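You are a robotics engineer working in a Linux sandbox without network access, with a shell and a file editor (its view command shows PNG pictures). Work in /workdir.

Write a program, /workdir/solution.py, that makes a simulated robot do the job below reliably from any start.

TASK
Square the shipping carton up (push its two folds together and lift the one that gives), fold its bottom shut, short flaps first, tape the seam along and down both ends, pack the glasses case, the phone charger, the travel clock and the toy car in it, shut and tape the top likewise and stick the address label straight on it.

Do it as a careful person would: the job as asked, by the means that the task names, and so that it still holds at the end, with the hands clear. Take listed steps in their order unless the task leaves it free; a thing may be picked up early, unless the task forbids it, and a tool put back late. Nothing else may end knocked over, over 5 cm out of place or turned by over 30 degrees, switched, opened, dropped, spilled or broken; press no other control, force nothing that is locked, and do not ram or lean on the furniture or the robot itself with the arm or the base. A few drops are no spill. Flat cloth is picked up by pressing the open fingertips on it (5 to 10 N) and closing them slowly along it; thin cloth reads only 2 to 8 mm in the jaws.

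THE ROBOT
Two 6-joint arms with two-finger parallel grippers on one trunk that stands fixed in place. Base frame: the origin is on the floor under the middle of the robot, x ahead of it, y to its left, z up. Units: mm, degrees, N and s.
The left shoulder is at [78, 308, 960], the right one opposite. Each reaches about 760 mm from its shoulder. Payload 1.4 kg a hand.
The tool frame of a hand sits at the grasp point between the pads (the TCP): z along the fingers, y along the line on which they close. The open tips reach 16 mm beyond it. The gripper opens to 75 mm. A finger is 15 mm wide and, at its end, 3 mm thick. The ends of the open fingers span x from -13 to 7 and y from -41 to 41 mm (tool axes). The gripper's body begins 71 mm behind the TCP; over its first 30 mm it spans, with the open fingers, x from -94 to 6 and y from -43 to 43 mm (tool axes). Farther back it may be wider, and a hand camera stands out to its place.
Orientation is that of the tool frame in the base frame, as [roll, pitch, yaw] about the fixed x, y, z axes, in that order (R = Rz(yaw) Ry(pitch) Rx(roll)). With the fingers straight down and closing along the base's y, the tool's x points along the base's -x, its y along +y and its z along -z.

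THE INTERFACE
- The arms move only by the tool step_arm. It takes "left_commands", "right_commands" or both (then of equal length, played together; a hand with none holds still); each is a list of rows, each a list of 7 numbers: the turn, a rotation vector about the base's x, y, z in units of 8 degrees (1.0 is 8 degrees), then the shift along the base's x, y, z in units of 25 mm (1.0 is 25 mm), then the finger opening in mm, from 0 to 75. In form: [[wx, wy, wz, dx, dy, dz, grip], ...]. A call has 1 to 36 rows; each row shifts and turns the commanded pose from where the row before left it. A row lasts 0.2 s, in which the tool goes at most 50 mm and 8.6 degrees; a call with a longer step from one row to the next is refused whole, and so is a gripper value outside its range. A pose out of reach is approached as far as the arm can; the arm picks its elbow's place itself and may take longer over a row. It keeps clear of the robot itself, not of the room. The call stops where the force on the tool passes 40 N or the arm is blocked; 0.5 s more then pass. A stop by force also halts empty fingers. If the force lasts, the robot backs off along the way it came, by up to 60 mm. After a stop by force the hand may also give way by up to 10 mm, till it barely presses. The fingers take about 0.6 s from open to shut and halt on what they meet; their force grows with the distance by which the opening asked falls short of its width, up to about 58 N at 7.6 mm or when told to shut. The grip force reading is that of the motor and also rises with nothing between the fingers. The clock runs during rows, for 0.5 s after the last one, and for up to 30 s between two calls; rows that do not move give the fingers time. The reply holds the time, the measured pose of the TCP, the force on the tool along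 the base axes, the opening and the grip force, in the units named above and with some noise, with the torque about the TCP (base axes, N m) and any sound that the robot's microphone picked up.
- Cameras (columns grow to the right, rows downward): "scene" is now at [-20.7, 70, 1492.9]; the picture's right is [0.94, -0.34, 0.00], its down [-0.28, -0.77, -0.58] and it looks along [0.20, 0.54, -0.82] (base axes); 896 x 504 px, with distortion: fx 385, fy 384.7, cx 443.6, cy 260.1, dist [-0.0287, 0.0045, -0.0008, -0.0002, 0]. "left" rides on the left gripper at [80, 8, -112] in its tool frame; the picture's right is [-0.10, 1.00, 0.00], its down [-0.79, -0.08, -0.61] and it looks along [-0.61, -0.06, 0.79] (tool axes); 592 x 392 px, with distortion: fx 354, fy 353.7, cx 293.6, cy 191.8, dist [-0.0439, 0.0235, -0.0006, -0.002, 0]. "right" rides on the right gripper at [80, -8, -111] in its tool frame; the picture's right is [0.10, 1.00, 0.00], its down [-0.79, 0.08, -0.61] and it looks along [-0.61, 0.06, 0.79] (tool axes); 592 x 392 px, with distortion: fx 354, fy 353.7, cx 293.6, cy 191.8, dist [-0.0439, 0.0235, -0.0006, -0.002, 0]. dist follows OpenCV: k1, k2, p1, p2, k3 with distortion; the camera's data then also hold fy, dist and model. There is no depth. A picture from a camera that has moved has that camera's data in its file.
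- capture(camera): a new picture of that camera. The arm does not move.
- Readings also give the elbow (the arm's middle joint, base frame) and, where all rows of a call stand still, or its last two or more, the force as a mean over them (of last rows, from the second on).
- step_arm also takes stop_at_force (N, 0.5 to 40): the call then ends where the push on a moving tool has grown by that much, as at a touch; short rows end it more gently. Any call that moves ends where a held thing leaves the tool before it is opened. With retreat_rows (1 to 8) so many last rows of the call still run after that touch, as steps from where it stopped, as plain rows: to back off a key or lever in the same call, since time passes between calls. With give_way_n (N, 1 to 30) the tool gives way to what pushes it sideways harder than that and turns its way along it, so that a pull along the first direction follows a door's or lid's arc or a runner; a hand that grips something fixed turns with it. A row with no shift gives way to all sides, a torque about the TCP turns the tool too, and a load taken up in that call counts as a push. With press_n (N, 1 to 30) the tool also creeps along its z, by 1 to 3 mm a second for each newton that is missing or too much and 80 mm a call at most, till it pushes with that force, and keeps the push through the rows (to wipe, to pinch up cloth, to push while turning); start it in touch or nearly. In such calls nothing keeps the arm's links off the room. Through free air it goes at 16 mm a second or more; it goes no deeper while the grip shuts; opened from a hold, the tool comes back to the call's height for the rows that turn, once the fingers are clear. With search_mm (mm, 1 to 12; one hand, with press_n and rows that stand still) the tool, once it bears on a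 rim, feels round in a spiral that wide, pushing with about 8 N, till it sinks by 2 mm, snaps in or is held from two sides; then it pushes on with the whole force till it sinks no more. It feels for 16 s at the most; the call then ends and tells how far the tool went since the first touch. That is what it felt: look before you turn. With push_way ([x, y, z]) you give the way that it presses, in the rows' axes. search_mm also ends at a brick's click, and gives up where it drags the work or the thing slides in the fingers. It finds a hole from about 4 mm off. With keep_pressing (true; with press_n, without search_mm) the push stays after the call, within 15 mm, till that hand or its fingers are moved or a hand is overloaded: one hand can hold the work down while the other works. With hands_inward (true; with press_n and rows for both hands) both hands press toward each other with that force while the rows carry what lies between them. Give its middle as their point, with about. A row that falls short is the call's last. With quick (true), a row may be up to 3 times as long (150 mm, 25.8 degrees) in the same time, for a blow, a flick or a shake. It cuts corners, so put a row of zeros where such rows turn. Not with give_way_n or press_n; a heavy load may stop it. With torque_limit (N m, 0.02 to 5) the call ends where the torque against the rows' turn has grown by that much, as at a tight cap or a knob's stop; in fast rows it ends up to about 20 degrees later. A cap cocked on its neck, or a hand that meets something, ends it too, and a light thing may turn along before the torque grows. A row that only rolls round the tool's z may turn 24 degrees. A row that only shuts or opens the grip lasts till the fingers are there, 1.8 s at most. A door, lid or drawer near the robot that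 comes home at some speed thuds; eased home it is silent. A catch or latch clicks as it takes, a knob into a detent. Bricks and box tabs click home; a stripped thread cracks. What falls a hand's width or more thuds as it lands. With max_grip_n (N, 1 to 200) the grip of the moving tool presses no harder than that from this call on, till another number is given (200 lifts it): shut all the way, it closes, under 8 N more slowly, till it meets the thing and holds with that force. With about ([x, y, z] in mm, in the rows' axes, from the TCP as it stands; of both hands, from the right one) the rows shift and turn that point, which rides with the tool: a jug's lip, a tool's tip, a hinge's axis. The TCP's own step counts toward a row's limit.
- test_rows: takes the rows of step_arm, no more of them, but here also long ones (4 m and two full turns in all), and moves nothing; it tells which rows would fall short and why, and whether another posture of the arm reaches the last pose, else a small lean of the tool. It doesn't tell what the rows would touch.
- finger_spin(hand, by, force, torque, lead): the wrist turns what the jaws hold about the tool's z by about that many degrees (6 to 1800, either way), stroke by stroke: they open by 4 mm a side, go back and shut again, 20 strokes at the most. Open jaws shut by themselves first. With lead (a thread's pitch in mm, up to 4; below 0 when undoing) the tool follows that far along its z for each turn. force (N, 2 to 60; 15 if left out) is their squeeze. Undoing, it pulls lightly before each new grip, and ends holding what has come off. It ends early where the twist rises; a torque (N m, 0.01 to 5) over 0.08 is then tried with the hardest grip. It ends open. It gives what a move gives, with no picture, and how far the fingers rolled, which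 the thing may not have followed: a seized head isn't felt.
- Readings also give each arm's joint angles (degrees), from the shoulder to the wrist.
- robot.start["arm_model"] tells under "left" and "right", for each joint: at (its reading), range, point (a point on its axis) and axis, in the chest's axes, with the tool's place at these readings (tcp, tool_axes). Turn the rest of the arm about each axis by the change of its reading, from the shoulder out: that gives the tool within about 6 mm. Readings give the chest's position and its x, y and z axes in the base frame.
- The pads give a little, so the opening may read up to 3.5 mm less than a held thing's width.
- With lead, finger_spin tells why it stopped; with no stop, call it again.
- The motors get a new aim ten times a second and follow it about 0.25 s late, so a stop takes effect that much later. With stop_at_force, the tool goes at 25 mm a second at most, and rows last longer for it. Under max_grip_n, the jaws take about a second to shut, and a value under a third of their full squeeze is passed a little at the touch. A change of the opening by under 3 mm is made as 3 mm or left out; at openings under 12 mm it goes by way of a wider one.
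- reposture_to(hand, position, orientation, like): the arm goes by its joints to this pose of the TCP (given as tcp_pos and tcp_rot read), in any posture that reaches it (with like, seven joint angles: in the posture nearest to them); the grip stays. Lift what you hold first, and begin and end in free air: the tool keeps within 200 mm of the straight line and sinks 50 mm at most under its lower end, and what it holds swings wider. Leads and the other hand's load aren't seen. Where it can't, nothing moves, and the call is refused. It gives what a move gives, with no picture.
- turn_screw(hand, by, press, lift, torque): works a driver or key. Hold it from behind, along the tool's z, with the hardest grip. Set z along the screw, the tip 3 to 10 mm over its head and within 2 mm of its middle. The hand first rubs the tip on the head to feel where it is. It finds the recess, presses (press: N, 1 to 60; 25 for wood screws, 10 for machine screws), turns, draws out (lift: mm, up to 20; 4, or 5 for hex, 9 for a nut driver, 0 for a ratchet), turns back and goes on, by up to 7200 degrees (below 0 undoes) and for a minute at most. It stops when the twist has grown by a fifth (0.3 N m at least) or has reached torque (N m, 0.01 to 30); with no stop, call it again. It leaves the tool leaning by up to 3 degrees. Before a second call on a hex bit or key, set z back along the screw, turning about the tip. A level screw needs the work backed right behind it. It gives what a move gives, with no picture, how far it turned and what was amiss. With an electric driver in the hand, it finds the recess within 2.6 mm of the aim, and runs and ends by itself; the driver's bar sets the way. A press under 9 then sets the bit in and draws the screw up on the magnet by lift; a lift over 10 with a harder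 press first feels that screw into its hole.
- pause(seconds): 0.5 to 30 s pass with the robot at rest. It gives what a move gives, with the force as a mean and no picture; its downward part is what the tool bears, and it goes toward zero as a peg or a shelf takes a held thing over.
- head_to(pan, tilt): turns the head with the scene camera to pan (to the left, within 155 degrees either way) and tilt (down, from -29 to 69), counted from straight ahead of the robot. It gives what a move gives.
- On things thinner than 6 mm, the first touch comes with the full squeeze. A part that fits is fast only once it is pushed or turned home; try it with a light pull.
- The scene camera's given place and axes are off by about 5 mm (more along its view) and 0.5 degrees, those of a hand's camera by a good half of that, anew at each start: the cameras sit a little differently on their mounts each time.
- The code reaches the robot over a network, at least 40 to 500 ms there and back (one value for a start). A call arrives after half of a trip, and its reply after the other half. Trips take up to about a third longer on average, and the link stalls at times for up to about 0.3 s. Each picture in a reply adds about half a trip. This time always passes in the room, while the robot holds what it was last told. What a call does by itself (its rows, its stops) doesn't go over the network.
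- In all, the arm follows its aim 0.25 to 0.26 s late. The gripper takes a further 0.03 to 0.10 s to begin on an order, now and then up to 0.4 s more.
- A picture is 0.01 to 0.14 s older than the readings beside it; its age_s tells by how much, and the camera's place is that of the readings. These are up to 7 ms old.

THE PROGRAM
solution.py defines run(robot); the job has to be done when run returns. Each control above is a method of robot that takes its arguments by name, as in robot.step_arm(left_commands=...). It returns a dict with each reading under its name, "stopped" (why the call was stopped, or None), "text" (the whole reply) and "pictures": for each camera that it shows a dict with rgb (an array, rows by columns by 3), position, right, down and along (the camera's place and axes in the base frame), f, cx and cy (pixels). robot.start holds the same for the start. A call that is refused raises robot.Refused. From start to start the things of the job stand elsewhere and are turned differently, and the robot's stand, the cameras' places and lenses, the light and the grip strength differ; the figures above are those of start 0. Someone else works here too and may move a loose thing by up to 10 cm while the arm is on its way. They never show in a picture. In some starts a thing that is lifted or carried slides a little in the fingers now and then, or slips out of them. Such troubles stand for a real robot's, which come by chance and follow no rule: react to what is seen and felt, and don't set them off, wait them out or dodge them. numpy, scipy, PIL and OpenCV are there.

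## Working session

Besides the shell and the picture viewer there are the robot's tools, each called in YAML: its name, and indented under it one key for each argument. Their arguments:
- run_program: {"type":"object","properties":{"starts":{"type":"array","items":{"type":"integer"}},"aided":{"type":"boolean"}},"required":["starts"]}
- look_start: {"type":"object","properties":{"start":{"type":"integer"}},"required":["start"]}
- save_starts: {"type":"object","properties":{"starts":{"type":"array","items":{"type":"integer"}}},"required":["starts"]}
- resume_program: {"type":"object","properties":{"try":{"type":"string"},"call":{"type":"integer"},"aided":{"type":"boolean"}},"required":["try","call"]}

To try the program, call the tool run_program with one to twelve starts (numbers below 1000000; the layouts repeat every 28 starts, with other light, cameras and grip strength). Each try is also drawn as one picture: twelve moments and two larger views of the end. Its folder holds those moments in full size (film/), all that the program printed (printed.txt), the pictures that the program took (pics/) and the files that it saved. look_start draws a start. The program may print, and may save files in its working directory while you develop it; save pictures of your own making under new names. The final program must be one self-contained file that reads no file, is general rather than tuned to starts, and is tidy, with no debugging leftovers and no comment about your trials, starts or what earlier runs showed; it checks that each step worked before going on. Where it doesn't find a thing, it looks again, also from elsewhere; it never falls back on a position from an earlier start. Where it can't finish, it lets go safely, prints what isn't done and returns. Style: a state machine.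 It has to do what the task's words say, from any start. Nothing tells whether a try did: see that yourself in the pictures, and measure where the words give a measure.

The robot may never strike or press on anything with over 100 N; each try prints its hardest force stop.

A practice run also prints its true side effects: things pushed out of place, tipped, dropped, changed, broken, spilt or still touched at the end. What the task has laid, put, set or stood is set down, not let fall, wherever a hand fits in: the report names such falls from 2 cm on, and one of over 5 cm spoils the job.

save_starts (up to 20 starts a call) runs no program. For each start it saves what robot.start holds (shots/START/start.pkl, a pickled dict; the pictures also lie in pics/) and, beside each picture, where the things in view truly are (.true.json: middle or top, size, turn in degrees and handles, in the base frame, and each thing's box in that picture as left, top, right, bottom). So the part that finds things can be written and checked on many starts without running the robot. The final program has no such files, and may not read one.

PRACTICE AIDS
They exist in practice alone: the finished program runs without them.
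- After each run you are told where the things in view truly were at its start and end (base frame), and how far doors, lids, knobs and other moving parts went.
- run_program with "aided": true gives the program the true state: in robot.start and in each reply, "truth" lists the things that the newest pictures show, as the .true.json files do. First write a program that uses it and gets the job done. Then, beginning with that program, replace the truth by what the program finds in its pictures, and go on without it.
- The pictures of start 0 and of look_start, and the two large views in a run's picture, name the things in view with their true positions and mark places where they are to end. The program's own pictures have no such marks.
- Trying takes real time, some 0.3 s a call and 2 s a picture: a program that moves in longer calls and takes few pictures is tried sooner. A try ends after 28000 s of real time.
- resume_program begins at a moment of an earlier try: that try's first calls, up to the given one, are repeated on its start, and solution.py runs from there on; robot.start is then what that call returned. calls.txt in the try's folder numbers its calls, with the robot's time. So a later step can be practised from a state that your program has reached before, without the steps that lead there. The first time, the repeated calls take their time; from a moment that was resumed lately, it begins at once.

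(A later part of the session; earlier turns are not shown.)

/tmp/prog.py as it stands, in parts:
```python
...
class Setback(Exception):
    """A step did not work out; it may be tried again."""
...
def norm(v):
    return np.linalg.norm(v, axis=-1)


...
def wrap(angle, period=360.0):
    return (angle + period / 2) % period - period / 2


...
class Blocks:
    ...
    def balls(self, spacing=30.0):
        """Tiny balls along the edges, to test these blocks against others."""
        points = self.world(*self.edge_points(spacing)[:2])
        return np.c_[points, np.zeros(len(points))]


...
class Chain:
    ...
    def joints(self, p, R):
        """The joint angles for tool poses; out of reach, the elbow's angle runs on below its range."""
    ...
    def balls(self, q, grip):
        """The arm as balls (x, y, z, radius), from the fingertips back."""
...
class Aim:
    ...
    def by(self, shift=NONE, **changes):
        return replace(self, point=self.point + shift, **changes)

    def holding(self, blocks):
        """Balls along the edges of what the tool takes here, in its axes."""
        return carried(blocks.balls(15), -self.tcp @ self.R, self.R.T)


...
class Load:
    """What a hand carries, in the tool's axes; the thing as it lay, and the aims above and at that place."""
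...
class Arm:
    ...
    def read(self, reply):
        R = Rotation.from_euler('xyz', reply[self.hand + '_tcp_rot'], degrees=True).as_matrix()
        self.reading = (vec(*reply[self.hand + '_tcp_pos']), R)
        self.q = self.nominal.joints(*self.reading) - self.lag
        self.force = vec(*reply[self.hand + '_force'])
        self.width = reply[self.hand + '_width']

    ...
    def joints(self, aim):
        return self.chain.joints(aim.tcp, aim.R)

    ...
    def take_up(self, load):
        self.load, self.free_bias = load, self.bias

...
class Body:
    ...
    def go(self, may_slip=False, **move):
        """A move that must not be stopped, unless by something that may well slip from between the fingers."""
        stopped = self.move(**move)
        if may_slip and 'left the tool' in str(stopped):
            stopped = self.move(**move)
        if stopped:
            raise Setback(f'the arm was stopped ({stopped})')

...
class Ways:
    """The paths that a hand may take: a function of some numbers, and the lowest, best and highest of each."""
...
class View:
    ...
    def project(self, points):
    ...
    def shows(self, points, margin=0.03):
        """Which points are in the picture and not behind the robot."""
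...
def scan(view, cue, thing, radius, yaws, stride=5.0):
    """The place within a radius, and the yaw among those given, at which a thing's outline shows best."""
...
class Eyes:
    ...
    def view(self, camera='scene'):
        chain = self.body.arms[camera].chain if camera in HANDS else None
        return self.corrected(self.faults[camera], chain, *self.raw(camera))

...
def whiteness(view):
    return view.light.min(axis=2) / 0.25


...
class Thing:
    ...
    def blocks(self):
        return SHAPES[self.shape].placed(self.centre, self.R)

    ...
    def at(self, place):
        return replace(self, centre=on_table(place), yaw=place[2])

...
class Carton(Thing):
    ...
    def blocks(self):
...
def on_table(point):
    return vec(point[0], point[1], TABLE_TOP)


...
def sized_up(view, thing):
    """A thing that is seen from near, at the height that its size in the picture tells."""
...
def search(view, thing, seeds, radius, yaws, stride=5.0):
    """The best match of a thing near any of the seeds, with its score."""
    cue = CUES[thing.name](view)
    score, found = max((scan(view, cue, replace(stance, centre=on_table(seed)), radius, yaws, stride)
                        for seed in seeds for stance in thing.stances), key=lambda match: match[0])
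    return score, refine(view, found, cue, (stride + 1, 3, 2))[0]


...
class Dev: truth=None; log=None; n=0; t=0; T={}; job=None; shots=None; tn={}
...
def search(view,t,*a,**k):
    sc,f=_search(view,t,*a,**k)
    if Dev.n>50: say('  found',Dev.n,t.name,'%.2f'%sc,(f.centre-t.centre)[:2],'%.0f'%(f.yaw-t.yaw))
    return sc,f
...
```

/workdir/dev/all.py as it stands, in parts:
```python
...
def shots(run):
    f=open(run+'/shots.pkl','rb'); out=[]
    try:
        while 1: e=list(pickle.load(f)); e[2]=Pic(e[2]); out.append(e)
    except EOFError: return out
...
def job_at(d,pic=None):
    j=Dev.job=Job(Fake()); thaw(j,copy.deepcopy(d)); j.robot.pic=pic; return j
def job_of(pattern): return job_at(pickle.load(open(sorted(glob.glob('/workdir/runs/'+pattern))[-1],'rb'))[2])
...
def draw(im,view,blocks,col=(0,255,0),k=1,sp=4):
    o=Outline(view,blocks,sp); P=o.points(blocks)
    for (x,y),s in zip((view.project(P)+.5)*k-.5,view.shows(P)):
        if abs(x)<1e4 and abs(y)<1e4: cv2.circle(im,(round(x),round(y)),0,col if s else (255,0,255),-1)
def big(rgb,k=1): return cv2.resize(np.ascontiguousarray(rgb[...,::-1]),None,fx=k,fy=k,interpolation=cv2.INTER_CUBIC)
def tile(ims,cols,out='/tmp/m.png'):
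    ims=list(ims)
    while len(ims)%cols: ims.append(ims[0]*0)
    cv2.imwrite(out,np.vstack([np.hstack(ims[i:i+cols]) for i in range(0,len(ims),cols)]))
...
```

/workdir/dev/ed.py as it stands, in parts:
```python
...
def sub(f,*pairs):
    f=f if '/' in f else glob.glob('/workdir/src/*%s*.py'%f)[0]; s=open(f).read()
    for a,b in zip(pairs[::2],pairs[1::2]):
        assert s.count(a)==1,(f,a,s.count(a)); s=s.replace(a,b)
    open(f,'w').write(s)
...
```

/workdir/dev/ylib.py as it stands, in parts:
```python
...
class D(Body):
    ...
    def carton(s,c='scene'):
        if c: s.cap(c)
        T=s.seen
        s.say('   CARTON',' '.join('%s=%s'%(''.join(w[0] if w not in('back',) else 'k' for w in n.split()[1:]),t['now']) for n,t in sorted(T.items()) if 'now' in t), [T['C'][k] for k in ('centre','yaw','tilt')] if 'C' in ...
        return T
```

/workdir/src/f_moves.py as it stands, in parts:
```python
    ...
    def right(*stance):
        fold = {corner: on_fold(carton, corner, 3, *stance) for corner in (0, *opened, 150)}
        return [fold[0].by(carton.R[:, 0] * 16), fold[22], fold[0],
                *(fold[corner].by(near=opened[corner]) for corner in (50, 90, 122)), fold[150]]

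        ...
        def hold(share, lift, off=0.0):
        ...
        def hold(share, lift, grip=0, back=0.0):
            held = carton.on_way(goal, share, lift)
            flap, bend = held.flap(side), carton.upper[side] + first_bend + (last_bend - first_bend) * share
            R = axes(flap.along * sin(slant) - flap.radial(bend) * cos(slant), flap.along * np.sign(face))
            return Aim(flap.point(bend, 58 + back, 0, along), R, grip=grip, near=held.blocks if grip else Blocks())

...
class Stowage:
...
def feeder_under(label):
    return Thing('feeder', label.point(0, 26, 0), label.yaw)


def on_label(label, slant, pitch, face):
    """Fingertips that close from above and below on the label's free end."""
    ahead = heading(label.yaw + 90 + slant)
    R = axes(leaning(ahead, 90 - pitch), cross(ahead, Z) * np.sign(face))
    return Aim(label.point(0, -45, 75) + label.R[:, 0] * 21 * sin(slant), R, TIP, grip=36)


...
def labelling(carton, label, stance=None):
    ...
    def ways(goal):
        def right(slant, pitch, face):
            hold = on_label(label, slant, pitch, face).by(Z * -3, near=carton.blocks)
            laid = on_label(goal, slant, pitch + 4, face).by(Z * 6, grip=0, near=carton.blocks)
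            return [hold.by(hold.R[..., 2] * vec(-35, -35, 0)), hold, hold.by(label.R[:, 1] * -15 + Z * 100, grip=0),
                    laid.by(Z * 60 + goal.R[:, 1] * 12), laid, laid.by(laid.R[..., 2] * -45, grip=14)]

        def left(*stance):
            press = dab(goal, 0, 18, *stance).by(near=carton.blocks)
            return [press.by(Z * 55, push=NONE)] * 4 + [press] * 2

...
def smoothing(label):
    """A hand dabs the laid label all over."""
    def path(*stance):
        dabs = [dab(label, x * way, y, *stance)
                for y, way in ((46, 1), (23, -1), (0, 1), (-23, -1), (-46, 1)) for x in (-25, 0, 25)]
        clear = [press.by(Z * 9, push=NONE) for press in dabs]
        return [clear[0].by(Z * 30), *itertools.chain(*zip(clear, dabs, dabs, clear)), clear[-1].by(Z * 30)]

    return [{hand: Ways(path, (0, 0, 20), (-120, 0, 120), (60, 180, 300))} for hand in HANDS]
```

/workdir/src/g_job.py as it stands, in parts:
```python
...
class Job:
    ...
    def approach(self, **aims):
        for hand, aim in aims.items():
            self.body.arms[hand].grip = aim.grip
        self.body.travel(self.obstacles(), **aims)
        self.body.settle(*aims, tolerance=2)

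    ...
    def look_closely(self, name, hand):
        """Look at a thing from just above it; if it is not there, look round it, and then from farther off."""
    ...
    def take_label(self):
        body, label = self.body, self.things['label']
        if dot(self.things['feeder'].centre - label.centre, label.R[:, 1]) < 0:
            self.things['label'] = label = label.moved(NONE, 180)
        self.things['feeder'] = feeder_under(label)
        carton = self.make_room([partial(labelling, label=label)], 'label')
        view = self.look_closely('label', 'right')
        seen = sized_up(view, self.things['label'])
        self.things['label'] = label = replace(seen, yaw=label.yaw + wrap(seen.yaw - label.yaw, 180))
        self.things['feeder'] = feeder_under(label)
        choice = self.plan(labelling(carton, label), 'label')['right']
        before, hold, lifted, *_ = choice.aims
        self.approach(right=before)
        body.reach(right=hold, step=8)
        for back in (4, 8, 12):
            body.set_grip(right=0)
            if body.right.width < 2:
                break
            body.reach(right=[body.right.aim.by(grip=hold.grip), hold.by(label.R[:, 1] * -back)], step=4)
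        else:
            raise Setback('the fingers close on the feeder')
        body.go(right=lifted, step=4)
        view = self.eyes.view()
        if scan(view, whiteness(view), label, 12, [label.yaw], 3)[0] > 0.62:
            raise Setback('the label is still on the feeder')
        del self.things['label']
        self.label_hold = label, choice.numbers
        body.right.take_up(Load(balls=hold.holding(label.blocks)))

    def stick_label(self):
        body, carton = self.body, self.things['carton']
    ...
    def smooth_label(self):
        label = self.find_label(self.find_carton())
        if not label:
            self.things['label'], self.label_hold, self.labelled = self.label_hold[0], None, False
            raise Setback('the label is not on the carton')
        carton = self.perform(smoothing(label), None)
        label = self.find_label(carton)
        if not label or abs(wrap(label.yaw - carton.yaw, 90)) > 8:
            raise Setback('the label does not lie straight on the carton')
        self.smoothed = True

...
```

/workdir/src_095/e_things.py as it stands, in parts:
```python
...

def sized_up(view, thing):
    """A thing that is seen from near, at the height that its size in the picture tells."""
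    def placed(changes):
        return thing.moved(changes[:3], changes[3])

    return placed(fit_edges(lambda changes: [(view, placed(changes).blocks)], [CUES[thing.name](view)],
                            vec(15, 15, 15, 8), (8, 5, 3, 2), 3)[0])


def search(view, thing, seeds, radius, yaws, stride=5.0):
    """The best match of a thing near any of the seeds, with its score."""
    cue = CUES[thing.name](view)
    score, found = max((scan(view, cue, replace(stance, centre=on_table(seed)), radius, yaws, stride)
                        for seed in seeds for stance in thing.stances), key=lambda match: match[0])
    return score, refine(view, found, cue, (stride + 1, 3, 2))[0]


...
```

```bash
cd /workdir && cut -c1-220 runs/096_start71/log.txt | sed 's/ tape.*address/ /' | head -70; cat dev/pics.py
```

```text
resumed 605 take_label 0.6
== take_label 605 t 0 cpu 1.3
  plan r 25/19 [ 28   3  76 261]
  found 609 label 0.67 [-2.9 -7.3] 1
  plan r 14/9 [-62  16   0] l 25/22 [ 24 -25 247]
614 take r 1,1,9 p0 w36 rw=87 C=646,148,792/-45/90 case=600,128,765/-43/0 charger=613,43,761/-131/0 label=714,-111,815/-48/0
619 set_ r -4,-3,-10 p0 w0 rw=87 C=646,148,792/-45/90
620 take r -6,-4,-30 p0 w0 rw=87 C=646,148,792/-45/90
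== stick_label 621 t 1594.2 cpu 3.2
  plan r 14/14 [-62  16   0] l 25/22 [ 24 -25 247]
626 stic r -1,1,0 p0 w0 rw=87
627 stic r -2,2,-2 p0 w0 rw=87
630 stic l -4,0,-1 p8 w0 rw=87
631 stic r -1,2,-4 p0 w14 rw=87
632 stic l -1,1,-10 p0 w0 rw=87
== smooth_label 632 t 1617.2 cpu 3.8
  restate l [ 0. -0.  2.] False
  seen 636 (598 95 -43.0) S c90 [90 90 90 90] -> (598 94 -43.0) S c90 [90 90 90 90] 0.90  
SETBACK the label is not on the carton ['smooth_label']
== recover 637 t 1623.3 cpu 4.8
639 reco l -2,-1,1 p0 w25 
641 reco r 1,2,1 p0 w39 
642 back l -3,-1,1 p0 w25 
643 back r 3,0,-2 p0 w39 
  seen 645 (598 94 -43.0) S c90 [90 90 90 90] -> (598 94 -43.0) S c90 [90 90 90 90] 0.92  
== take_label 645 t 1632.7 cpu 5.2
  plan r 25/19 [ 24  17 315 223]
  found 648 label 0.75 [3.1 2.4] 0
  plan r 10/7 [-51   2   0] l 25/21 [ 26 -35 239]
653 take r -2,0,1 p0 w36 rw=87
657 set_ r 0,1,-2 p0 w0 rw=87 label=714,-111,817/-48/1
658 take r 1,0,-7 p0 w0 rw=87 label=701,-123,898/-48/18
== stick_label 659 t 1659.0 cpu 6.7
  plan r 10/10 [-51   2   0] l 25/21 [ 26 -35 239]
664 stic r 0,0,-1 p0 w0 rw=87 label=597,52,867/45/20
665 stic r 1,2,6 p0 w0 rw=87 label=605,50,851/46/8
669 stic l 0,0,0 p8 w0 rw=87
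670 stic r -1,2,-1 p0 w14 rw=87 label=606,50,848/46/6
671 stic l 2,-1,-3 p0 w0 rw=87 label=606,50,845/46/1
== smooth_label 671 t 1682.6 cpu 7.2
  seen 675 (598 94 -43.0) S c90 [90 90 90 90] -> (600 97 -41.3) S c90 [90 90 90 90] 0.89  
SETBACK the hands have no room ['smooth_label', 'perform', 'begin', 'g', 'plan']
== recover 676 t 1689.1 cpu 8.0
  restate l [-1.  2. -1.] False
678 reco l 4,0,2 p0 w25 
  restate r [-1. -2.  1.] False
680 reco r -1,1,3 p0 w39 
681 back l 0,0,0 p0 w25 
682 back r -2,0,1 p0 w39 
  seen 684 (600 97 -41.3) S c90 [90 90 90 90] -> (600 97 -41.3) S c90 [90 90 90 90] 0.90  
== smooth_label 684 t 1698.0 cpu 8.4
  seen 688 (600 97 -41.3) S c90 [90 90 90 90] -> (600 97 -41.2) S c90 [90 90 90 90] 0.91  
SETBACK the hands have no room ['smooth_label', 'perform', 'begin', 'g', 'plan']
== recover 689 t 1701.1 cpu 9.2
691 reco l -2,0,0 p0 w50 
693 reco r 2,-1,-1 p0 w64 
694 back l 0,0,0 p0 w50 
695 back r 2,0,-1 p0 w64 
  seen 697 (600 97 -41.2) S c90 [90 90 90 90] -> (600 97 -41.3) S c90 [90 90 90 90] 0.90  
== smooth_label 697 t 1710.0 cpu 9.5
  seen 701 (600 97 -41.3) S c90 [90 90 90 90] -> (600 97 -41.5) S c90 [90 90 90 90] 0.92  
SETBACK the hands have no room ['smooth_label', 'perform', 'begin', 'g', 'plan']
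== recover 702 t 1713.0 cpu 10.3
704 reco l 4,0,-3 p0 w75 
706 reco r -2,-1,2 p0 w75 
707 back l 3,0,-4 p0 w75 
708 back r -3,0,2 p0 w75 
  seen 710 (600 97 -41.5) S c90 [90 90 90 90] -> (600 97 -41.3) S c90 [90 90 90 90] 0.90  
== smooth_label 710 t 1721.5 cpu 10.7
  seen 714 (600 97 -41.3) S c90 [90 90 90 90] -> (600 97 -41.2) S c90 [90 90 90 90] 0.90  
# pics.py run scale cols call:x0,y0,x1,y1 ... : pictures that a run took, cropped
exec(open('/workdir/dev/all.py').read())
S={e[0]:e for e in shots(sorted(glob.glob('/workdir/runs/'+sys.argv[1]))[-1])}; ims=[]; W=int(sys.argv[2])
for a in sys.argv[4:]:
    n,*c=map(int,a.replace(':',',').split(',')); im=S[n][2]['rgb']
    if c: im=im[c[1]:c[1]+c[2]*2//3,c[0]:c[0]+c[2]]
    im=cv2.resize(big(im),(W,W*2//3),interpolation=cv2.INTER_CUBIC); cv2.putText(im,str(n),(3,14),0,.5,(0,255,255)); ims.append(im)
tile(ims,int(sys.argv[3]))
```

```bash
cd /workdir && grep take_label runs/096_start71/settle.txt; python3 dev/pics.py '096*' 600 2 609 621:500,150,396 648 659:500,150,396; ls runs/096_start71 runs/096_start71/film; sed -n 608,622p runs/096_start71/calls.txt | cut -c1-200
```

```text
608 take_label r9.1 = 1.6
613 take_label r4.0 r3.8 r2.9 = 1.3
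618 take_label r9.5 r9.5 r10.0 r9.5 = 8.9
647 take_label = 1.1
652 take_label r2.3 r2.5 r2.3 = 0.5
656 take_label r2.0 r1.4 r1.7 = 1.2
runs/096_start71:
calls.txt
film
film.png
log.txt
pics
printed.txt
s0605_take_label.pkl
s0621_stick_label.pkl
s0632_smooth_label.pkl
s0637_recover.pkl
s0645_take_label.pkl
s0659_stick_label.pkl
s0671_smooth_label.pkl
s0676_recover.pkl
s0684_smooth_label.pkl
s0689_recover.pkl
s0697_smooth_label.pkl
s0702_recover.pkl
s0710_smooth_label.pkl
settle.txt
shots.pkl
solution.py

runs/096_start71/film:
00_0s.png
01_54s.png
02_182s.png
03_325s.png
04_520s.png
05_1047s.png
06_1294s.png
07_1623s.png
08_1665s.png
09_1701s.png
10_1725s.png
11_1725s.png
608 1573.6 s step_arm
609 1573.8 s capture
610 1579.1 s step_arm
611 1579.9 s step_arm
612 1580.8 s step_arm
613 1581.7 s step_arm
614 1583.3 s step_arm
615 1584.2 s step_arm
616 1585.0 s step_arm
617 1585.9 s step_arm
618 1586.8 s step_arm
619 1588.3 s step_arm
620 1594.2 s step_arm
621 1594.3 s capture
622 1595.8 s reposture_to
```

View /tmp/m.png

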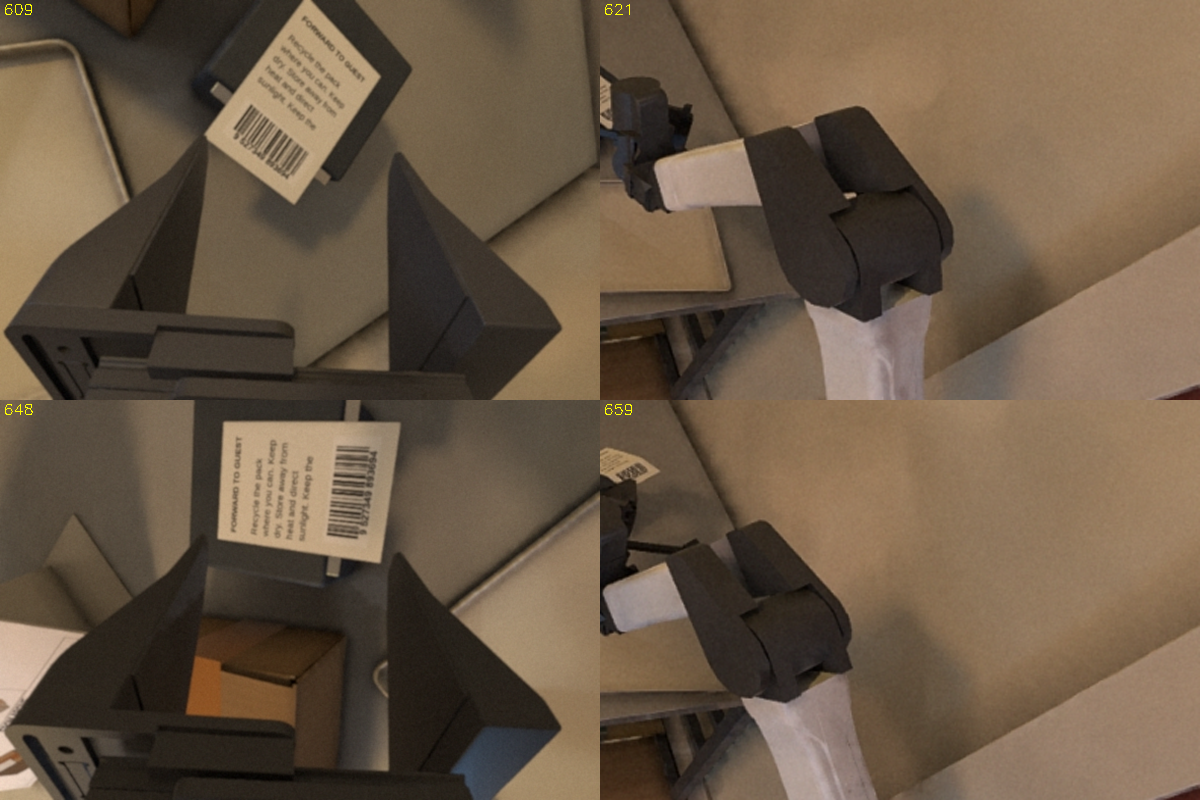

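```bash
cd /workdir && for d in runs/09[345]_*; do grep -q "== take_label" $d/log.txt && { echo -n "${d#runs/} "; sed -n '/== take_label/,/== stick_label/p' $d/log.txt | head -12 | grep -v "==\|found\|restate" | sed 's/ rw=[0-9]*//; s/ C=[^ ]*//; s/ \(case\|charger\|clock\|car\)=[^ ]*//g; s/ l [0-9].*//' | grep "take r\|set_\|plan r.*\[ *[-0-9]* *[-0-9]* *[-0-9]*\]" | tr '\n' '|' | cut -c1-210; echo; }; done
```

```text
095_start65   plan r 20/18 [19 13  0]|659 take r 0,-1,0 p0 w30 |660 set_ r 0,-1,-1 p0 w0  label=604,-231,820/-70/2|661 take r 0,-1,-1 p0 w0  label=584,-238,901/-70/27|

095_start67   plan r 19/18 [22 10  0]|672 take r 2,-1,3 p0 w30 |677 set_ r -1,1,3 p0 w0  label=741,-231,820/-79/3|678 take r 1,0,-1 p0 w0  label=724,-236,899/-78/26|

095_start68   plan r 18/17 [29 12  0]|747 take r 0,-1,-1 p0 w30|748 set_ r 1,-2,3 p0 w0 label=555,-430,820/-96/4|749 take r 1,0,0 p0 w0 label=534,-429,899/-95/26|

095_start71   plan r 15/9 [-63  16   0]|615 take r 0,8,2 p0 w30|620 set_ r 0,0,1 p0 w0|621 take r 0,0,-8 p0 w0|

095_start73   plan r 19/19 [17 11  0]|679 take r 0,0,2 p0 w30 |684 set_ r 0,1,0 p0 w0  label=575,-423,820/-83/1|685 take r 1,-1,4 p0 w0  label=556,-430,907/-83/26|

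095_start74   plan r 17/16 [-37  11   0]|650 take r 0,0,4 p0 w30|654 set_ r 1,0,4 p0 w0 label=726,-244,821/-57/6|655 take r 0,2,-1 p0 w0 label=708,-251,898/-57/26|

095_start75   plan r 19/18 [19 11  0]|712 take r 3,0,6 p0 w29  label=748,-208,819/-81/0|715 set_ r -1,0,-3 p0 w0  label=749,-208,820/-81/2|716 take r -1,2,-6 p0 w0  label=729,-211,901/-80/26|

095_start76   plan r 17/16 [39 12  0]|754 take r 3,2,2 p0 w30|759 set_ r 0,0,-1 p0 w0 label=596,-296,821/-95/7|760 take r 0,-1,0 p0 w0 label=577,-300,903/-95/26|
```

```bash
cd /workdir && cat > /tmp/t.py <<'E'
exec(open('/workdir/dev/all.py').read())
S={e[0]:e for e in shots('runs/096_start71')}; ims=[]
for n,st in ((609,'s0621'),(648,'s0659')):
    e=S[n]; j=job_at(e[3],e[2]); v=j.eyes.view('right'); j2=job_of('096_start71/%s*'%st); lab,num=j2.label_hold; print(lab.centre,lab.yaw,num,[t for t in e[4] if 'label' in t['name']])
    im=big(e[2]['rgb'],3); draw(im,v,lab.blocks,k=3,sp=1); draw(im,v,feeder_under(lab).bulk,(0,255,255),k=3,sp=1)
    a=on_label(lab,*num).by(Z*-3); arm=j.body.right; B=arm.balls(arm.joints(a),36)
    print(np.c_[(B[:16,:3]-lab.centre)@lab.R,B[:16,3]].round().astype(int).tolist())
    for b in B[:25]: cv2.circle(im,tuple((v.project(b[None,:3])[0]*3).astype(int).tolist()),int(b[3]*3*354/norm(b[:3]-v.p)),(255,0,0))
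    im=(255*(im/255)**.6).astype(np.uint8); ims.append(im[:800,520:1320])
tile(ims,2)
E
python3 /tmp/t.py
```

```text
[ 715.4 -113.2  754. ] 313.19531364717324 [-62.3  16.1  -0.3] [{'name': 'address label', 'centre': [714.0, -111.0, 815.0], 'size': [76.0, 114.0, 0.0], 'yaw': -48.0, 'tilt': 0, 'foot_top_z': [814.0, 816.0]}, {'name': 'label feeder', 'centre': [733.0, -94.0, 777.0], 'size': [120.0, 118.0, 75.0], 'yaw': -48.0, 'tilt': 0, 'foot_top_z': [740.0, 815.0]}]
[[-19, -43, 93, 5], [-29, -48, 54, 5], [-25, -49, 96, 7], [-35, -55, 56, 7], [-33, -57, 101, 10], [-44, -63, 57, 10], [-47, -68, 108, 13], [-59, -74, 60, 13], [-39, -87, 109, 13], [-51, -94, 61, 13], [-67, -82, 118, 16], [-80, -89, 65, 16], [-45, -110, 117, 16], [-59, -117, 63, 16], [-37, -145, 119, 17], [-51, -153, 66, 17]]
[ 717.9 -112.9  750.5] 313.1948248934398 [-50.6   2.2   0.1] [{'name': 'address label', 'centre': [714.0, -111.0, 815.0], 'size': [76.0, 114.0, 0.0], 'yaw': -48.0, 'tilt': 0, 'foot_top_z': [814.0, 816.0]}, {'name': 'label feeder', 'centre': [733.0, -94.0, 777.0], 'size': [120.0, 118.0, 75.0], 'yaw': -48.0, 'tilt': 0, 'foot_top_z': [740.0, 815.0]}]
[[-19, -50, 52, 5], [-18, -49, 92, 5], [-28, -54, 52, 7], [-27, -53, 94, 7], [-40, -59, 50, 10], [-38, -58, 96, 10], [-55, -68, 49, 13], [-54, -67, 99, 13], [-70, -53, 49, 13], [-69, -52, 99, 13], [-77, -82, 47, 16], [-76, -81, 103, 16], [-95, -51, 47, 16], [-93, -50, 102, 16], [-125, -31, 47, 17], [-123, -29, 103, 17]]
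```

View /tmp/m.png

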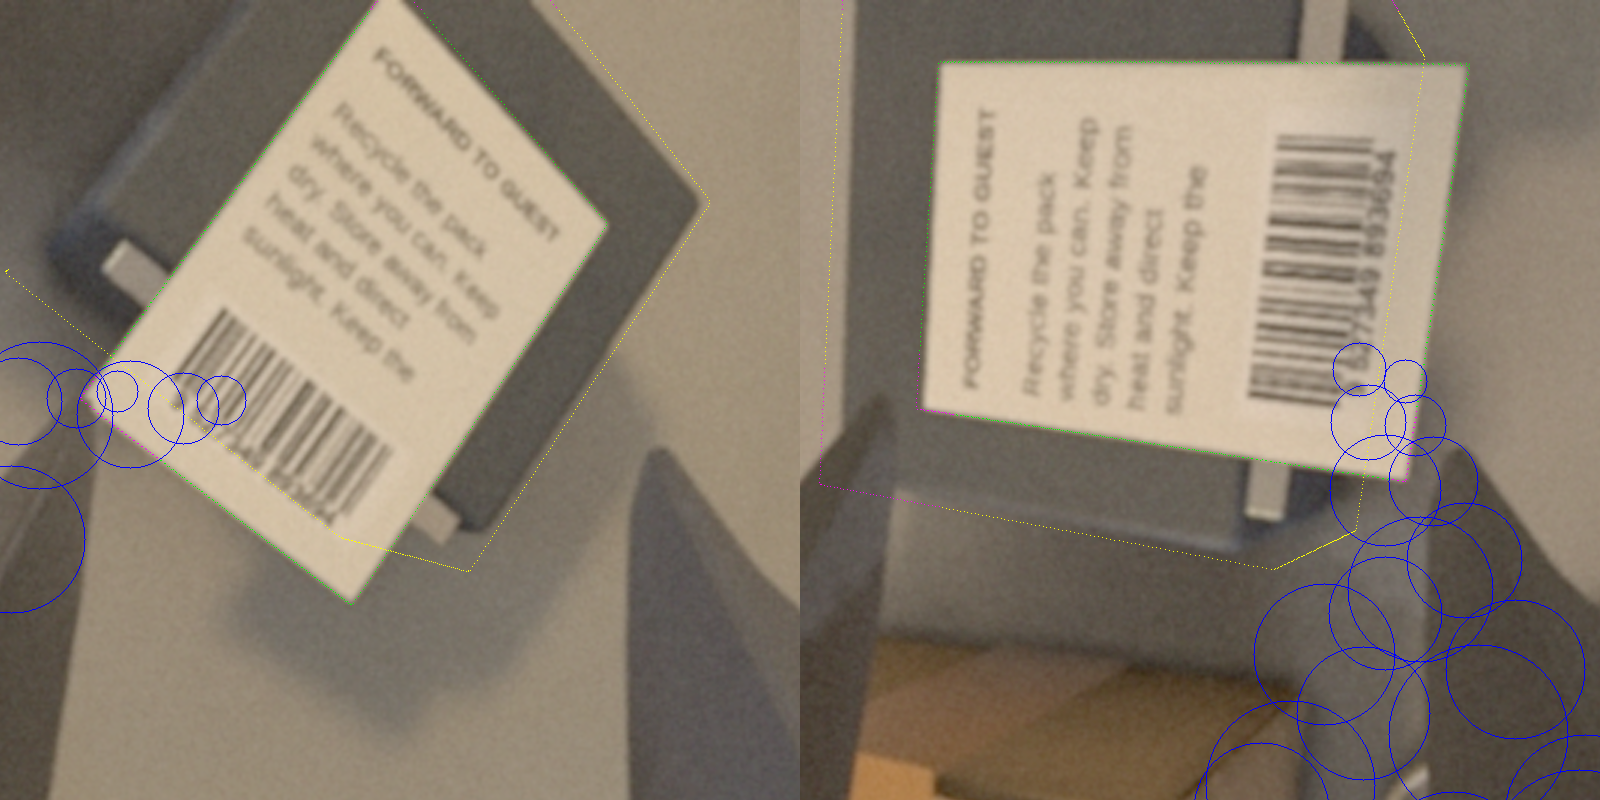

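```bash
cd /workdir && cat > /tmp/t.py <<'E'
exec(open('/workdir/dev/all.py').read())
for run in sorted(glob.glob('runs/09[3-6]_*')):
    S=[e for e in shots(run) if e[6]=='take_label' and e[1]=='right']
    for e in S[:2]:
        j=job_at(e[3],e[2]); v=j.eyes.view('right'); Dev.n=0; sc,l0=search(v,j.things['label'],[j.things['label'].centre],21,j.things['label'].yaw+np.arange(-30,31,6),3); l=sized_up(v,l0)
        T={t['name']:t for t in e[4]}
        if 'address label' not in T: continue
        t=on_table(T['address label']['centre']); c=j.things['carton']
        print(run[5:],e[0],'%.2f'%sc,'scene',(j.things['label'].centre-t)[:2],'flat',(l0.centre-t)[:2],'sized',l.centre-t,'yaw %.1f'%wrap(l.yaw-T['address label']['yaw'],180),'at',t[:2].round(),[x.strip() for x in open(run+'/log.txt') if x.startswith('  feel')][:1])
E
python3 /tmp/t.py; cat src/d_sight.py
```

```text
095_start65 657 0.84 scene [ 6.7 -4.7] flat [ -4.5 -17.9] sized [ -4.5 -17.9   0.1] yaw 0.1 at [ 604. -231.] ['feel [2.0, 0.9]']
095_start67 669 0.85 scene [ 0.5 -0.3] flat [ 4.6 -1.2] sized [3.  0.3 6.3] yaw -0.8 at [ 741. -232.] ['feel [1.1, 2.6]']
095_start68 745 0.86 scene [-1.4  2.2] flat [-3.9  1.5] sized [-3.   2.3  4.7] yaw 0.2 at [ 554. -431.] ['feel [1.2, 0.7]']
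095_start71 612 0.70 scene [7.1 4.7] flat [ 5.4 -5.5] sized [ 2.5 -5.2 14.5] yaw 1.1 at [ 714. -111.] ['feel [0.8, -1.0]']
095_start73 676 0.83 scene [-0.6  2.9] flat [-3.8 -0.7] sized [-2.6  0.5  6.5] yaw 0.2 at [ 574. -423.] ['feel [1.7, 2.2]']
095_start74 644 0.85 scene [6.  0.4] flat [ 4.8 -6.6] sized [ 3.4 -4.8  6.3] yaw -0.7 at [ 725. -243.] ['feel [-1.1, 1.1]']
095_start75 708 0.85 scene [1.7 5.5] flat [6.1 2.6] sized [4.9 0.5 7.7] yaw -0.2 at [ 748. -208.] ['feel [0.1, -1.6]']
095_start76 750 0.74 scene [ 7.4 -8.5] flat [ 11.5 -11.7] sized [  9.5 -12.4   6.7] yaw -1.3 at [ 596. -297.] ['feel [2.5, 1.5]']
095_start76 784 0.13 scene [45.5 13.6] flat [56.9  9.7] sized [54.9  8.5 -0. ] yaw -36.8 at [ 560. -323.] ['feel [2.5, 1.5]']
096_start71 609 0.67 scene [7.1 4.7] flat [ 4.2 -2.5] sized [ 1.4 -2.2 14. ] yaw 1.2 at [ 714. -111.] []
096_start71 648 0.75 scene [ 1.4 -2.2] flat [4.5 0.1] sized [ 3.9 -1.9 10.5] yaw 1.2 at [ 714. -111.] []
# ---------------------------------------------------------------- sight

class View:
    """A picture, its camera's place, and the parts of the robot that hide some of it."""

    def __init__(self, picture, screens):
        self.light = np.log(cv2.GaussianBlur(np.asarray(picture['rgb'], np.float32), (0, 0), 0.7) + 8)
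        self.p = vec(*picture['position'])
        self.R = axes(vec(*picture['along']), vec(*picture['right']))
        self.K = np.array([[picture['f'], 0, picture['cx']], [0, picture.get('fy', picture['f']), picture['cy']],
                           [0, 0, 1]], float)
        self.distortion = vec(*picture.get('dist', [0] * 5))
        self.screens = screens[(screens[:, :3] - self.p) @ self.R[:, 2] > 40 + screens[:, 3]]

    def moved(self, shift, turn):
        """The same view from a camera shifted and turned; what hides things near the camera goes along."""
        view = copy.copy(self)
        view.p, view.R = self.p + shift, turn @ self.R
        view.screens = carried(self.screens - (*self.p, 0), view.p, turn)
        return view

    def project(self, points):
        local = (points - self.p) @ self.R
        depth = np.maximum(local[..., 2], 1)
        x, y = local[..., 0] / depth, local[..., 1] / depth
        square = np.minimum(x * x + y * y, 3)
        k1, k2, p1, p2, k3 = self.distortion
        scale = 1 + square * (k1 + square * (k2 + square * k3)) + 2 * np.clip(p1 * y + p2 * x, -0.1, 0.1)
        return np.stack([self.K[0, 0] * (x * scale + p2 * square) + self.K[0, 2],
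                         self.K[1, 1] * (y * scale + p1 * square) + self.K[1, 2]], axis=-1)

    def shows(self, points, margin=0.03):
        """Which points are in the picture and not behind the robot."""
        pixels, distance = self.project(points), norm(points - self.p)
        centres = self.screens[:, :3] - self.p
        along = np.clip(unit(points - self.p) @ centres.T, 0, distance[..., None])
        aside = dot(centres, centres) - 2 * along * (unit(points - self.p) @ centres.T) + along ** 2
        hidden = (aside < (self.screens[:, 3] + margin * norm(centres)) ** 2).any(axis=-1)
        return ~hidden & (pixels > 3).all(axis=-1) & (pixels < vec(*self.light.shape[1::-1]) - 4).all(axis=-1)

    def hidden(self):
        """A mask of the pixels that the robot may hide."""
        mask = np.zeros(self.light.shape[:2], np.uint8)
        for *centre, radius in self.screens:
            ring = axes(centre - self.p, Y)[:, :2] @ [cos(np.arange(0, 360, 30)), sin(np.arange(0, 360, 30))]
            cv2.fillPoly(mask, [self.project(centre + ring.T * (radius + 0.025 * norm(centre - self.p))).astype(np.int32)], 1)
        return mask > 0


def sample(image, pixels):
    """An image's values at these pixels, with its channels last."""
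    flat = pixels.reshape(-1, pixels.shape[-2], 2).astype(np.float32)
    parts = [cv2.remap(image, flat[k:k + 30000], None, cv2.INTER_LINEAR, borderMode=cv2.BORDER_REPLICATE)
             for k in range(0, len(flat), 30000)]
    return np.concatenate(parts).reshape(pixels.shape[:-1] + (-1,))


def contrast(inside, outside):
    """With one channel, how much higher the inside is; with more, how much it differs."""
    step = inside - outside
    return step[..., 0] if step.shape[-1] == 1 else norm(step)


class Outline:
    """Points on those edges of some blocks that a view shows against something farther off."""

    def __init__(self, view, blocks, spacing, covers=Blocks()):
        index, local, along = blocks.edge_points(spacing)
        points = blocks.world(index, local)
        rays, distance = unit(points - view.p), norm(points - view.p)
        aside = unit(cross(rays, blocks.world(index, local + along) - points))
        one, other = (blocks.depths(view.p, unit(rays + sign * aside / distance[:, None])) - distance
                      for sign in (0.3, -0.3))
        keep = (np.minimum(one, other) > -4) & (np.minimum(one, other) < 12) & (np.maximum(one, other) > 25)
        keep &= covers.depths(view.p, rays) > distance - 2
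        self.index, self.local, self.along = index[keep], local[keep], along[keep]
        self.outward = (aside * np.sign(one - other)[:, None])[keep]

    def points(self, blocks):
        return blocks.world(self.index, self.local)

    def normals(self, view, blocks):
        """The way out of the outline at each point, in the picture."""
        pixels = view.project(self.points(blocks))
        normals = unit(view.project(blocks.world(self.index, self.local + self.along)) - pixels)[:, ::-1] * (1, -1)
        return normals * np.sign(dot(view.project(self.points(blocks) + self.outward) - pixels, normals))[:, None]


def find_edges(cue, pixels, normals, reach):
    """How far along each normal the clearest edge of the cue lies, and how clear it is."""
    steps = np.arange(-reach - 1.5, reach + 1.6, 0.5)
    profile = sample(cue, pixels[:, None] + normals[:, None] * steps[:, None])
    strength = contrast(profile[:, :-4], profile[:, 4:])
    steps = steps[2:-2]
    best = np.clip((strength * (1 - 0.5 * (steps / (reach + 1)) ** 2)).argmax(axis=1), 1, len(steps) - 2)
    before, peak, after = (strength[np.arange(len(best)), best + k] for k in (-1, 0, 1))
    between = np.clip(0.5 * (before - after) / np.minimum(before - 2 * peak + after, -1e-6), -1, 1)
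    return steps[best] + 0.5 * between, peak


def fit_edges(model, cues, spread, reaches, spacing=6.0, covers=Blocks()):
    """The changes to a model that lay its outlines on the cues' edges, and each view's share of points that fit.

    model(changes) gives a view and some blocks for each cue; spread is how large each change may well be.
    """
    changes = np.zeros(len(spread))
    for reach in reaches:
        scene = model(changes)
        outlines = [Outline(view, blocks, spacing, covers) for view, blocks in scene]
        found = []
        for (view, blocks), outline, cue in zip(scene, outlines, cues):
            points, normals = outline.points(blocks), outline.normals(view, blocks)
            found.append((normals, view.shows(points), *find_edges(cue, view.project(points), normals, reach)))
        normals, shown, offsets, strength = map(np.concatenate, zip(*found))
        places = [dot(normals, np.concatenate([view.project(outline.points(blocks))
                                               for (view, blocks), outline in zip(model(changes + nudge), outlines)]))
                  for nudge in np.vstack([0 * spread, np.diag(0.01 * spread)])]
        slopes = (places[1:] - places[0]).T / (0.01 * spread)
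        step, noise = np.zeros(len(spread)), max(0.6, reach / 4)
        for _ in range(6):
            weights = shown * np.clip(2 * strength - 0.6, 0, 1) / (noise ** 2 + (offsets - slopes @ step) ** 2)
            step = np.linalg.solve((slopes.T * weights) @ slopes + np.diag(spread ** -2.0),
                                   (slopes.T * weights) @ offsets - changes / spread ** 2)
        changes = changes + step
    return changes, [(shown & (abs(offsets) < 1.5) & (strength > 0.4)).sum() / max(shown.sum(), 0.25 * len(shown))
                     for _, shown, offsets, strength in found]


def scan(view, cue, thing, radius, yaws, stride=5.0):
    """The place within a radius, and the yaw among those given, at which a thing's outline shows best."""
    ticks = np.arange(-(radius // stride), radius // stride + 1) * stride
    shifts = np.stack(np.meshgrid(ticks, ticks, [0]), axis=-1).reshape(-1, 1, 3)
    open_view = 1 - view.hidden().astype(np.float32)
    best = (-np.inf, thing)
    for yaw in yaws:
        turned = thing.moved(NONE, yaw - thing.yaw)
        blocks = turned.blocks
        outline = Outline(view, blocks, max(7.0, blocks.half.max() / 8))
        points = outline.points(blocks)
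        aside = outline.normals(view, blocks) * (1.2 + 0.6 * stride * view.K[0, 0] / norm(thing.centre - view.p))
        pixels = view.project(points + shifts)
        clear = np.clip(contrast(sample(cue, pixels - aside), sample(cue, pixels + aside)), -0.5, 1.3)
        seen = sample(open_view, pixels)[..., 0]
        scores = dot(np.tanh(clear), seen) / np.maximum(seen.sum(axis=1), 0.75 * len(points))
        if scores.max() > best[0]:
            best = (scores.max(), turned.moved(shifts[scores.argmax(), 0]))
    return best


def evidence(view, cue, blocks):
    """The length of outline that shows where these blocks have it, less the length that does not.

    Edges that lie on each other in the picture count once.
    """
    outline = Outline(view, blocks, 8.0)
    points = outline.points(blocks)
    pixels = view.project(points)
    strength = find_edges(cue, pixels, outline.normals(view, blocks), 1.5)[1]
    crowding = np.exp(-(norm(pixels - pixels[:, None]) / 6) ** 2).sum(axis=1)
    return 16 * dot((np.tanh(strength) - 0.55) / crowding, view.shows(points))


def blobs(view, cue, height, size, count=4):
    """The places at some height over the table where the cue stands out most over a patch of this size."""
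    grid = np.stack(np.meshgrid(np.arange(-100, 1000, 5.0), np.arange(-900, 900, 5.0), [height]), axis=-1)[:, :, 0]
    pixels = view.project(grid)
    inside = (pixels > 0).all(axis=-1) & (pixels < view.light.shape[1::-1]).all(axis=-1)
    plan = sample(cue, pixels)[..., 0]
    plan = (cv2.GaussianBlur(plan, (0, 0), size / 20) - cv2.GaussianBlur(plan, (0, 0), size / 9)) * inside
    peaks = plan * (plan == cv2.dilate(plan, np.ones((9, 9))))
    return grid.reshape(-1, 3)[np.argsort(-peaks, axis=None)[:count]]


class Eyes:
    """The three cameras, with the faults of their mounts."""

    def __init__(self, robot, body):
        self.robot, self.body = robot, body
        self.faults = {camera: np.zeros(6) for camera in ('scene', *HANDS)}
        self.calibrated = False

    def raw(self, camera):
        """A view placed as the robot reads it, with the posture of the arm that carries the camera."""
        picture = self.robot.capture(camera=camera)['pictures'][camera]
        arms = self.body.arms
        screens = [arm.nominal.balls(arm.q, arm.width) if hand == camera else arm.balls(arm.q)
                   for hand, arm in arms.items()]
        view = View(picture, np.vstack(screens))
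        return (view, arms[camera].reading, arms[camera].q) if camera in arms else (view,)

    @staticmethod
    def corrected(faults, chain, view, reading=None, q=None):
        """A raw view, placed where its camera truly was."""
        shift, turn = NONE, np.eye(3)
        if reading:
            p, R = chain.pose(q)
            turn = R @ reading[1].T
            shift = p + turn @ (view.p - reading[0]) - view.p
        view = view.moved(shift, turn)
        view.p, view.R = view.p + view.R @ faults[:3], view.R @ from_rotvec(faults[3:])
        return view

    def view(self, camera='scene'):
        chain = self.body.arms[camera].chain if camera in HANDS else None
        return self.corrected(self.faults[camera], chain, *self.raw(camera))

    def calibrate(self, shots, thing):
        """Find the faults of arms and cameras from raw views of one thing; tell where it is."""
        arm_spread = [1, 0.4, 0.4, 1.3, 1.8, 2.2, 4, 3, 3, 0.6, 0.5, 2.5, 2.5, 3, 0.25, 0.25, 0.2]
        spread = vec(*arm_spread, *arm_spread, 5, 5, 8, 0.5, 0.5, 0.5, 15, 15, 3)

        def unpack(changes):
            chains = {hand: Chain(hand, changes[k:k + 11]) for hand, k in zip(HANDS, (0, 17))}
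            faults = {'left': changes[11:17], 'right': changes[28:34], 'scene': changes[34:40]}
            return chains, faults, thing.moved(vec(*changes[40:42], 0), changes[42])

        def model(changes):
            chains, faults, placed = unpack(changes)
            blocks = placed.blocks
            return [(self.corrected(faults[camera], chains.get(camera), *shot), blocks) for camera, shot in shots]

        cues = [brownness(shot[0]) for _, shot in shots]
        changes, shares = fit_edges(model, cues, spread, (50, 35, 20, 10, 5, 3, 3), spacing=8)
        if np.median(shares) < 0.5:
            raise Setback('the views of the carton do not agree')
        chains, self.faults, placed = unpack(changes)
        for hand, arm in self.body.arms.items():
            q = arm.joints(arm.aim)
            arm.chain = chains[hand]
            arm.aim = arm.posture(q)
        self.calibrated = True
        return placed


# Cues: images in which a thing stands out from its surroundings by about 1.

def brownness(view):
    return (view.light[..., 0] - view.light[..., 2]) / 0.3


def red_tint(view):
    tint = view.light[..., 0] - view.light[..., 1]
    return tint - np.median(tint)


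def redness(view):
    return np.clip(red_tint(view) - 0.25, 0, 0.5) / 0.35


def leather(view):
    tint = cv2.GaussianBlur(red_tint(view), (0, 0), 1)
    near_red = cv2.dilate((tint > 0.6).astype(np.float32), np.ones((7, 7)))
    return np.clip(tint, 0, 0.3) / 0.2 * (1 - near_red)


def tealness(view):
    return np.clip(-red_tint(view), 0, 0.5) / 0.3


def whiteness(view):
    return view.light.min(axis=2) / 0.25


def darkness(view):
    return -view.light[..., 0] / 0.6


def colour(view):
    return view.light / 0.25


def cardboard(view):
    return np.dstack([1.4 * brownness(view), view.light[..., 1] / 0.4])
```

```bash
cd /workdir; cat > /tmp/t.py <<'E'
exec(open('/workdir/dev/all.py').read())
for run in sorted(glob.glob('runs/09[3-6]_*')):
    S=[e for e in shots(run) if e[6]=='stick_label' and 'make_sure_of' in e[5]]
    for e in S[:2]:
        j=job_at(e[3],e[2]); v=j.eyes.view(); l=j.label_hold[0]; l=l.at(l.place)
        sc,f=scan(v,whiteness(v),l,15,[l.yaw],3); print(run[5:],e[0],'%.2f'%sc,(f.centre-l.centre)[:2],v.shows(l.blocks.balls(5)[:,:3]).mean().round(2))
E
python3 /tmp/t.py
```

```text
Traceback (most recent call last):
  File "/tmp/t.py", line 5, in <module>
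    j=job_at(e[3],e[2]); v=j.eyes.view(); l=j.label_hold[0]; l=l.at(l.place)
                                            ~~~~~~~~~~~~^^^
TypeError: 'NoneType' object is not subscriptable
```

```bash
cd /workdir && sed -i 's/l=j.label_hold\[0\]; /l=j.label_hold[0] if j.label_hold else j.things["label"]; /' /tmp/t.py && python3 /tmp/t.py
```

```text
094_start57 659 0.00 [-15. -15.] 0.0
095_start65 666 0.07 [15.  3.] 1.0
095_start67 684 0.21 [12. 12.] 1.0
095_start68 752 0.14 [-3. 12.] 1.0
095_start71 628 0.02 [6. 0.] 0.0
095_start73 691 0.07 [ 0. 12.] 1.0
095_start74 658 0.00 [-15. -15.] 0.0
095_start75 719 0.16 [12.  0.] 1.0
095_start76 766 0.13 [15.  3.] 1.0
096_start71 625 0.02 [12. -9.] 0.0
096_start71 663 0.00 [-15. -15.] 0.0
```

```bash
cd /workdir && cat > /tmp/e.py <<'E'
exec(open('/workdir/dev/ed.py').read())
import re
f='/workdir/src/e_things.py'; s=open(f).read(); a=s.index('def sized_up'); b=s.index('def search'); open(f,'w').write(s[:a]+s[b:])
sub('g_job','''        view = self.look_closely('label', 'right')
        seen = sized_up(view, self.things['label'])
''','''        self.look_closely('label', 'right')
        seen = self.things['label']
''','before, hold, lifted, *_ = choice.aims','before, hold, lifted, above, *_ = choice.aims',
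'''        body.go(right=lifted, step=4)
        view = self.eyes.view()
        if scan(view, whiteness(view), label, 12, [label.yaw], 3)[0] > 0.62:
            raise Setback('the label is still on the feeder')
        del self.things['label']
        self.label_hold = label, choice.numbers
        body.right.take_up(Load(balls=hold.holding(label.blocks)))
''','''        body.go(right=lifted, step=4)
        body.right.load = Load(balls=hold.holding(label.blocks))
        self.label_hold = label, choice.numbers
        self.approach(right=above)
        view = self.eyes.view()
        if scan(view, whiteness(view), label, 15, [label.yaw], 3)[0] > 0.62:
            body.right.load, self.label_hold = Load(), None
            raise Setback('the label is still on the feeder')
''',"self.things['label'], self.label_hold, self.labelled = self.label_hold[0], None, False","self.label_hold, self.labelled = None, False")
sub('f_moves','.by(Z * -3, near=carton.blocks)','.by(near=carton.blocks)','TIP, grip=36)','TIP, grip=40)','Ways(path, (0, 0, 20), (-120, 0, 120), (60, 180, 300))','Ways(path, (0, 0, 50), (-120, 0, 120), (60, 180, 300), fuss=30)')
E
python3 /tmp/e.py; grep -n "label" src/g_job.py | grep things; python3 dev/build.py STRICT=4 RESUME='095_start71/s0605*'
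```

```text
495:        body, label = self.body, self.things['label']
496:        if dot(self.things['feeder'].centre - label.centre, label.R[:, 1]) < 0:
497:            self.things['label'] = label = label.moved(NONE, 180)
498:        self.things['feeder'] = feeder_under(label)
501:        seen = self.things['label']
502:        self.things['label'] = label = replace(seen, yaw=label.yaw + wrap(seen.yaw - label.yaw, 180))
503:        self.things['feeder'] = feeder_under(label)
```

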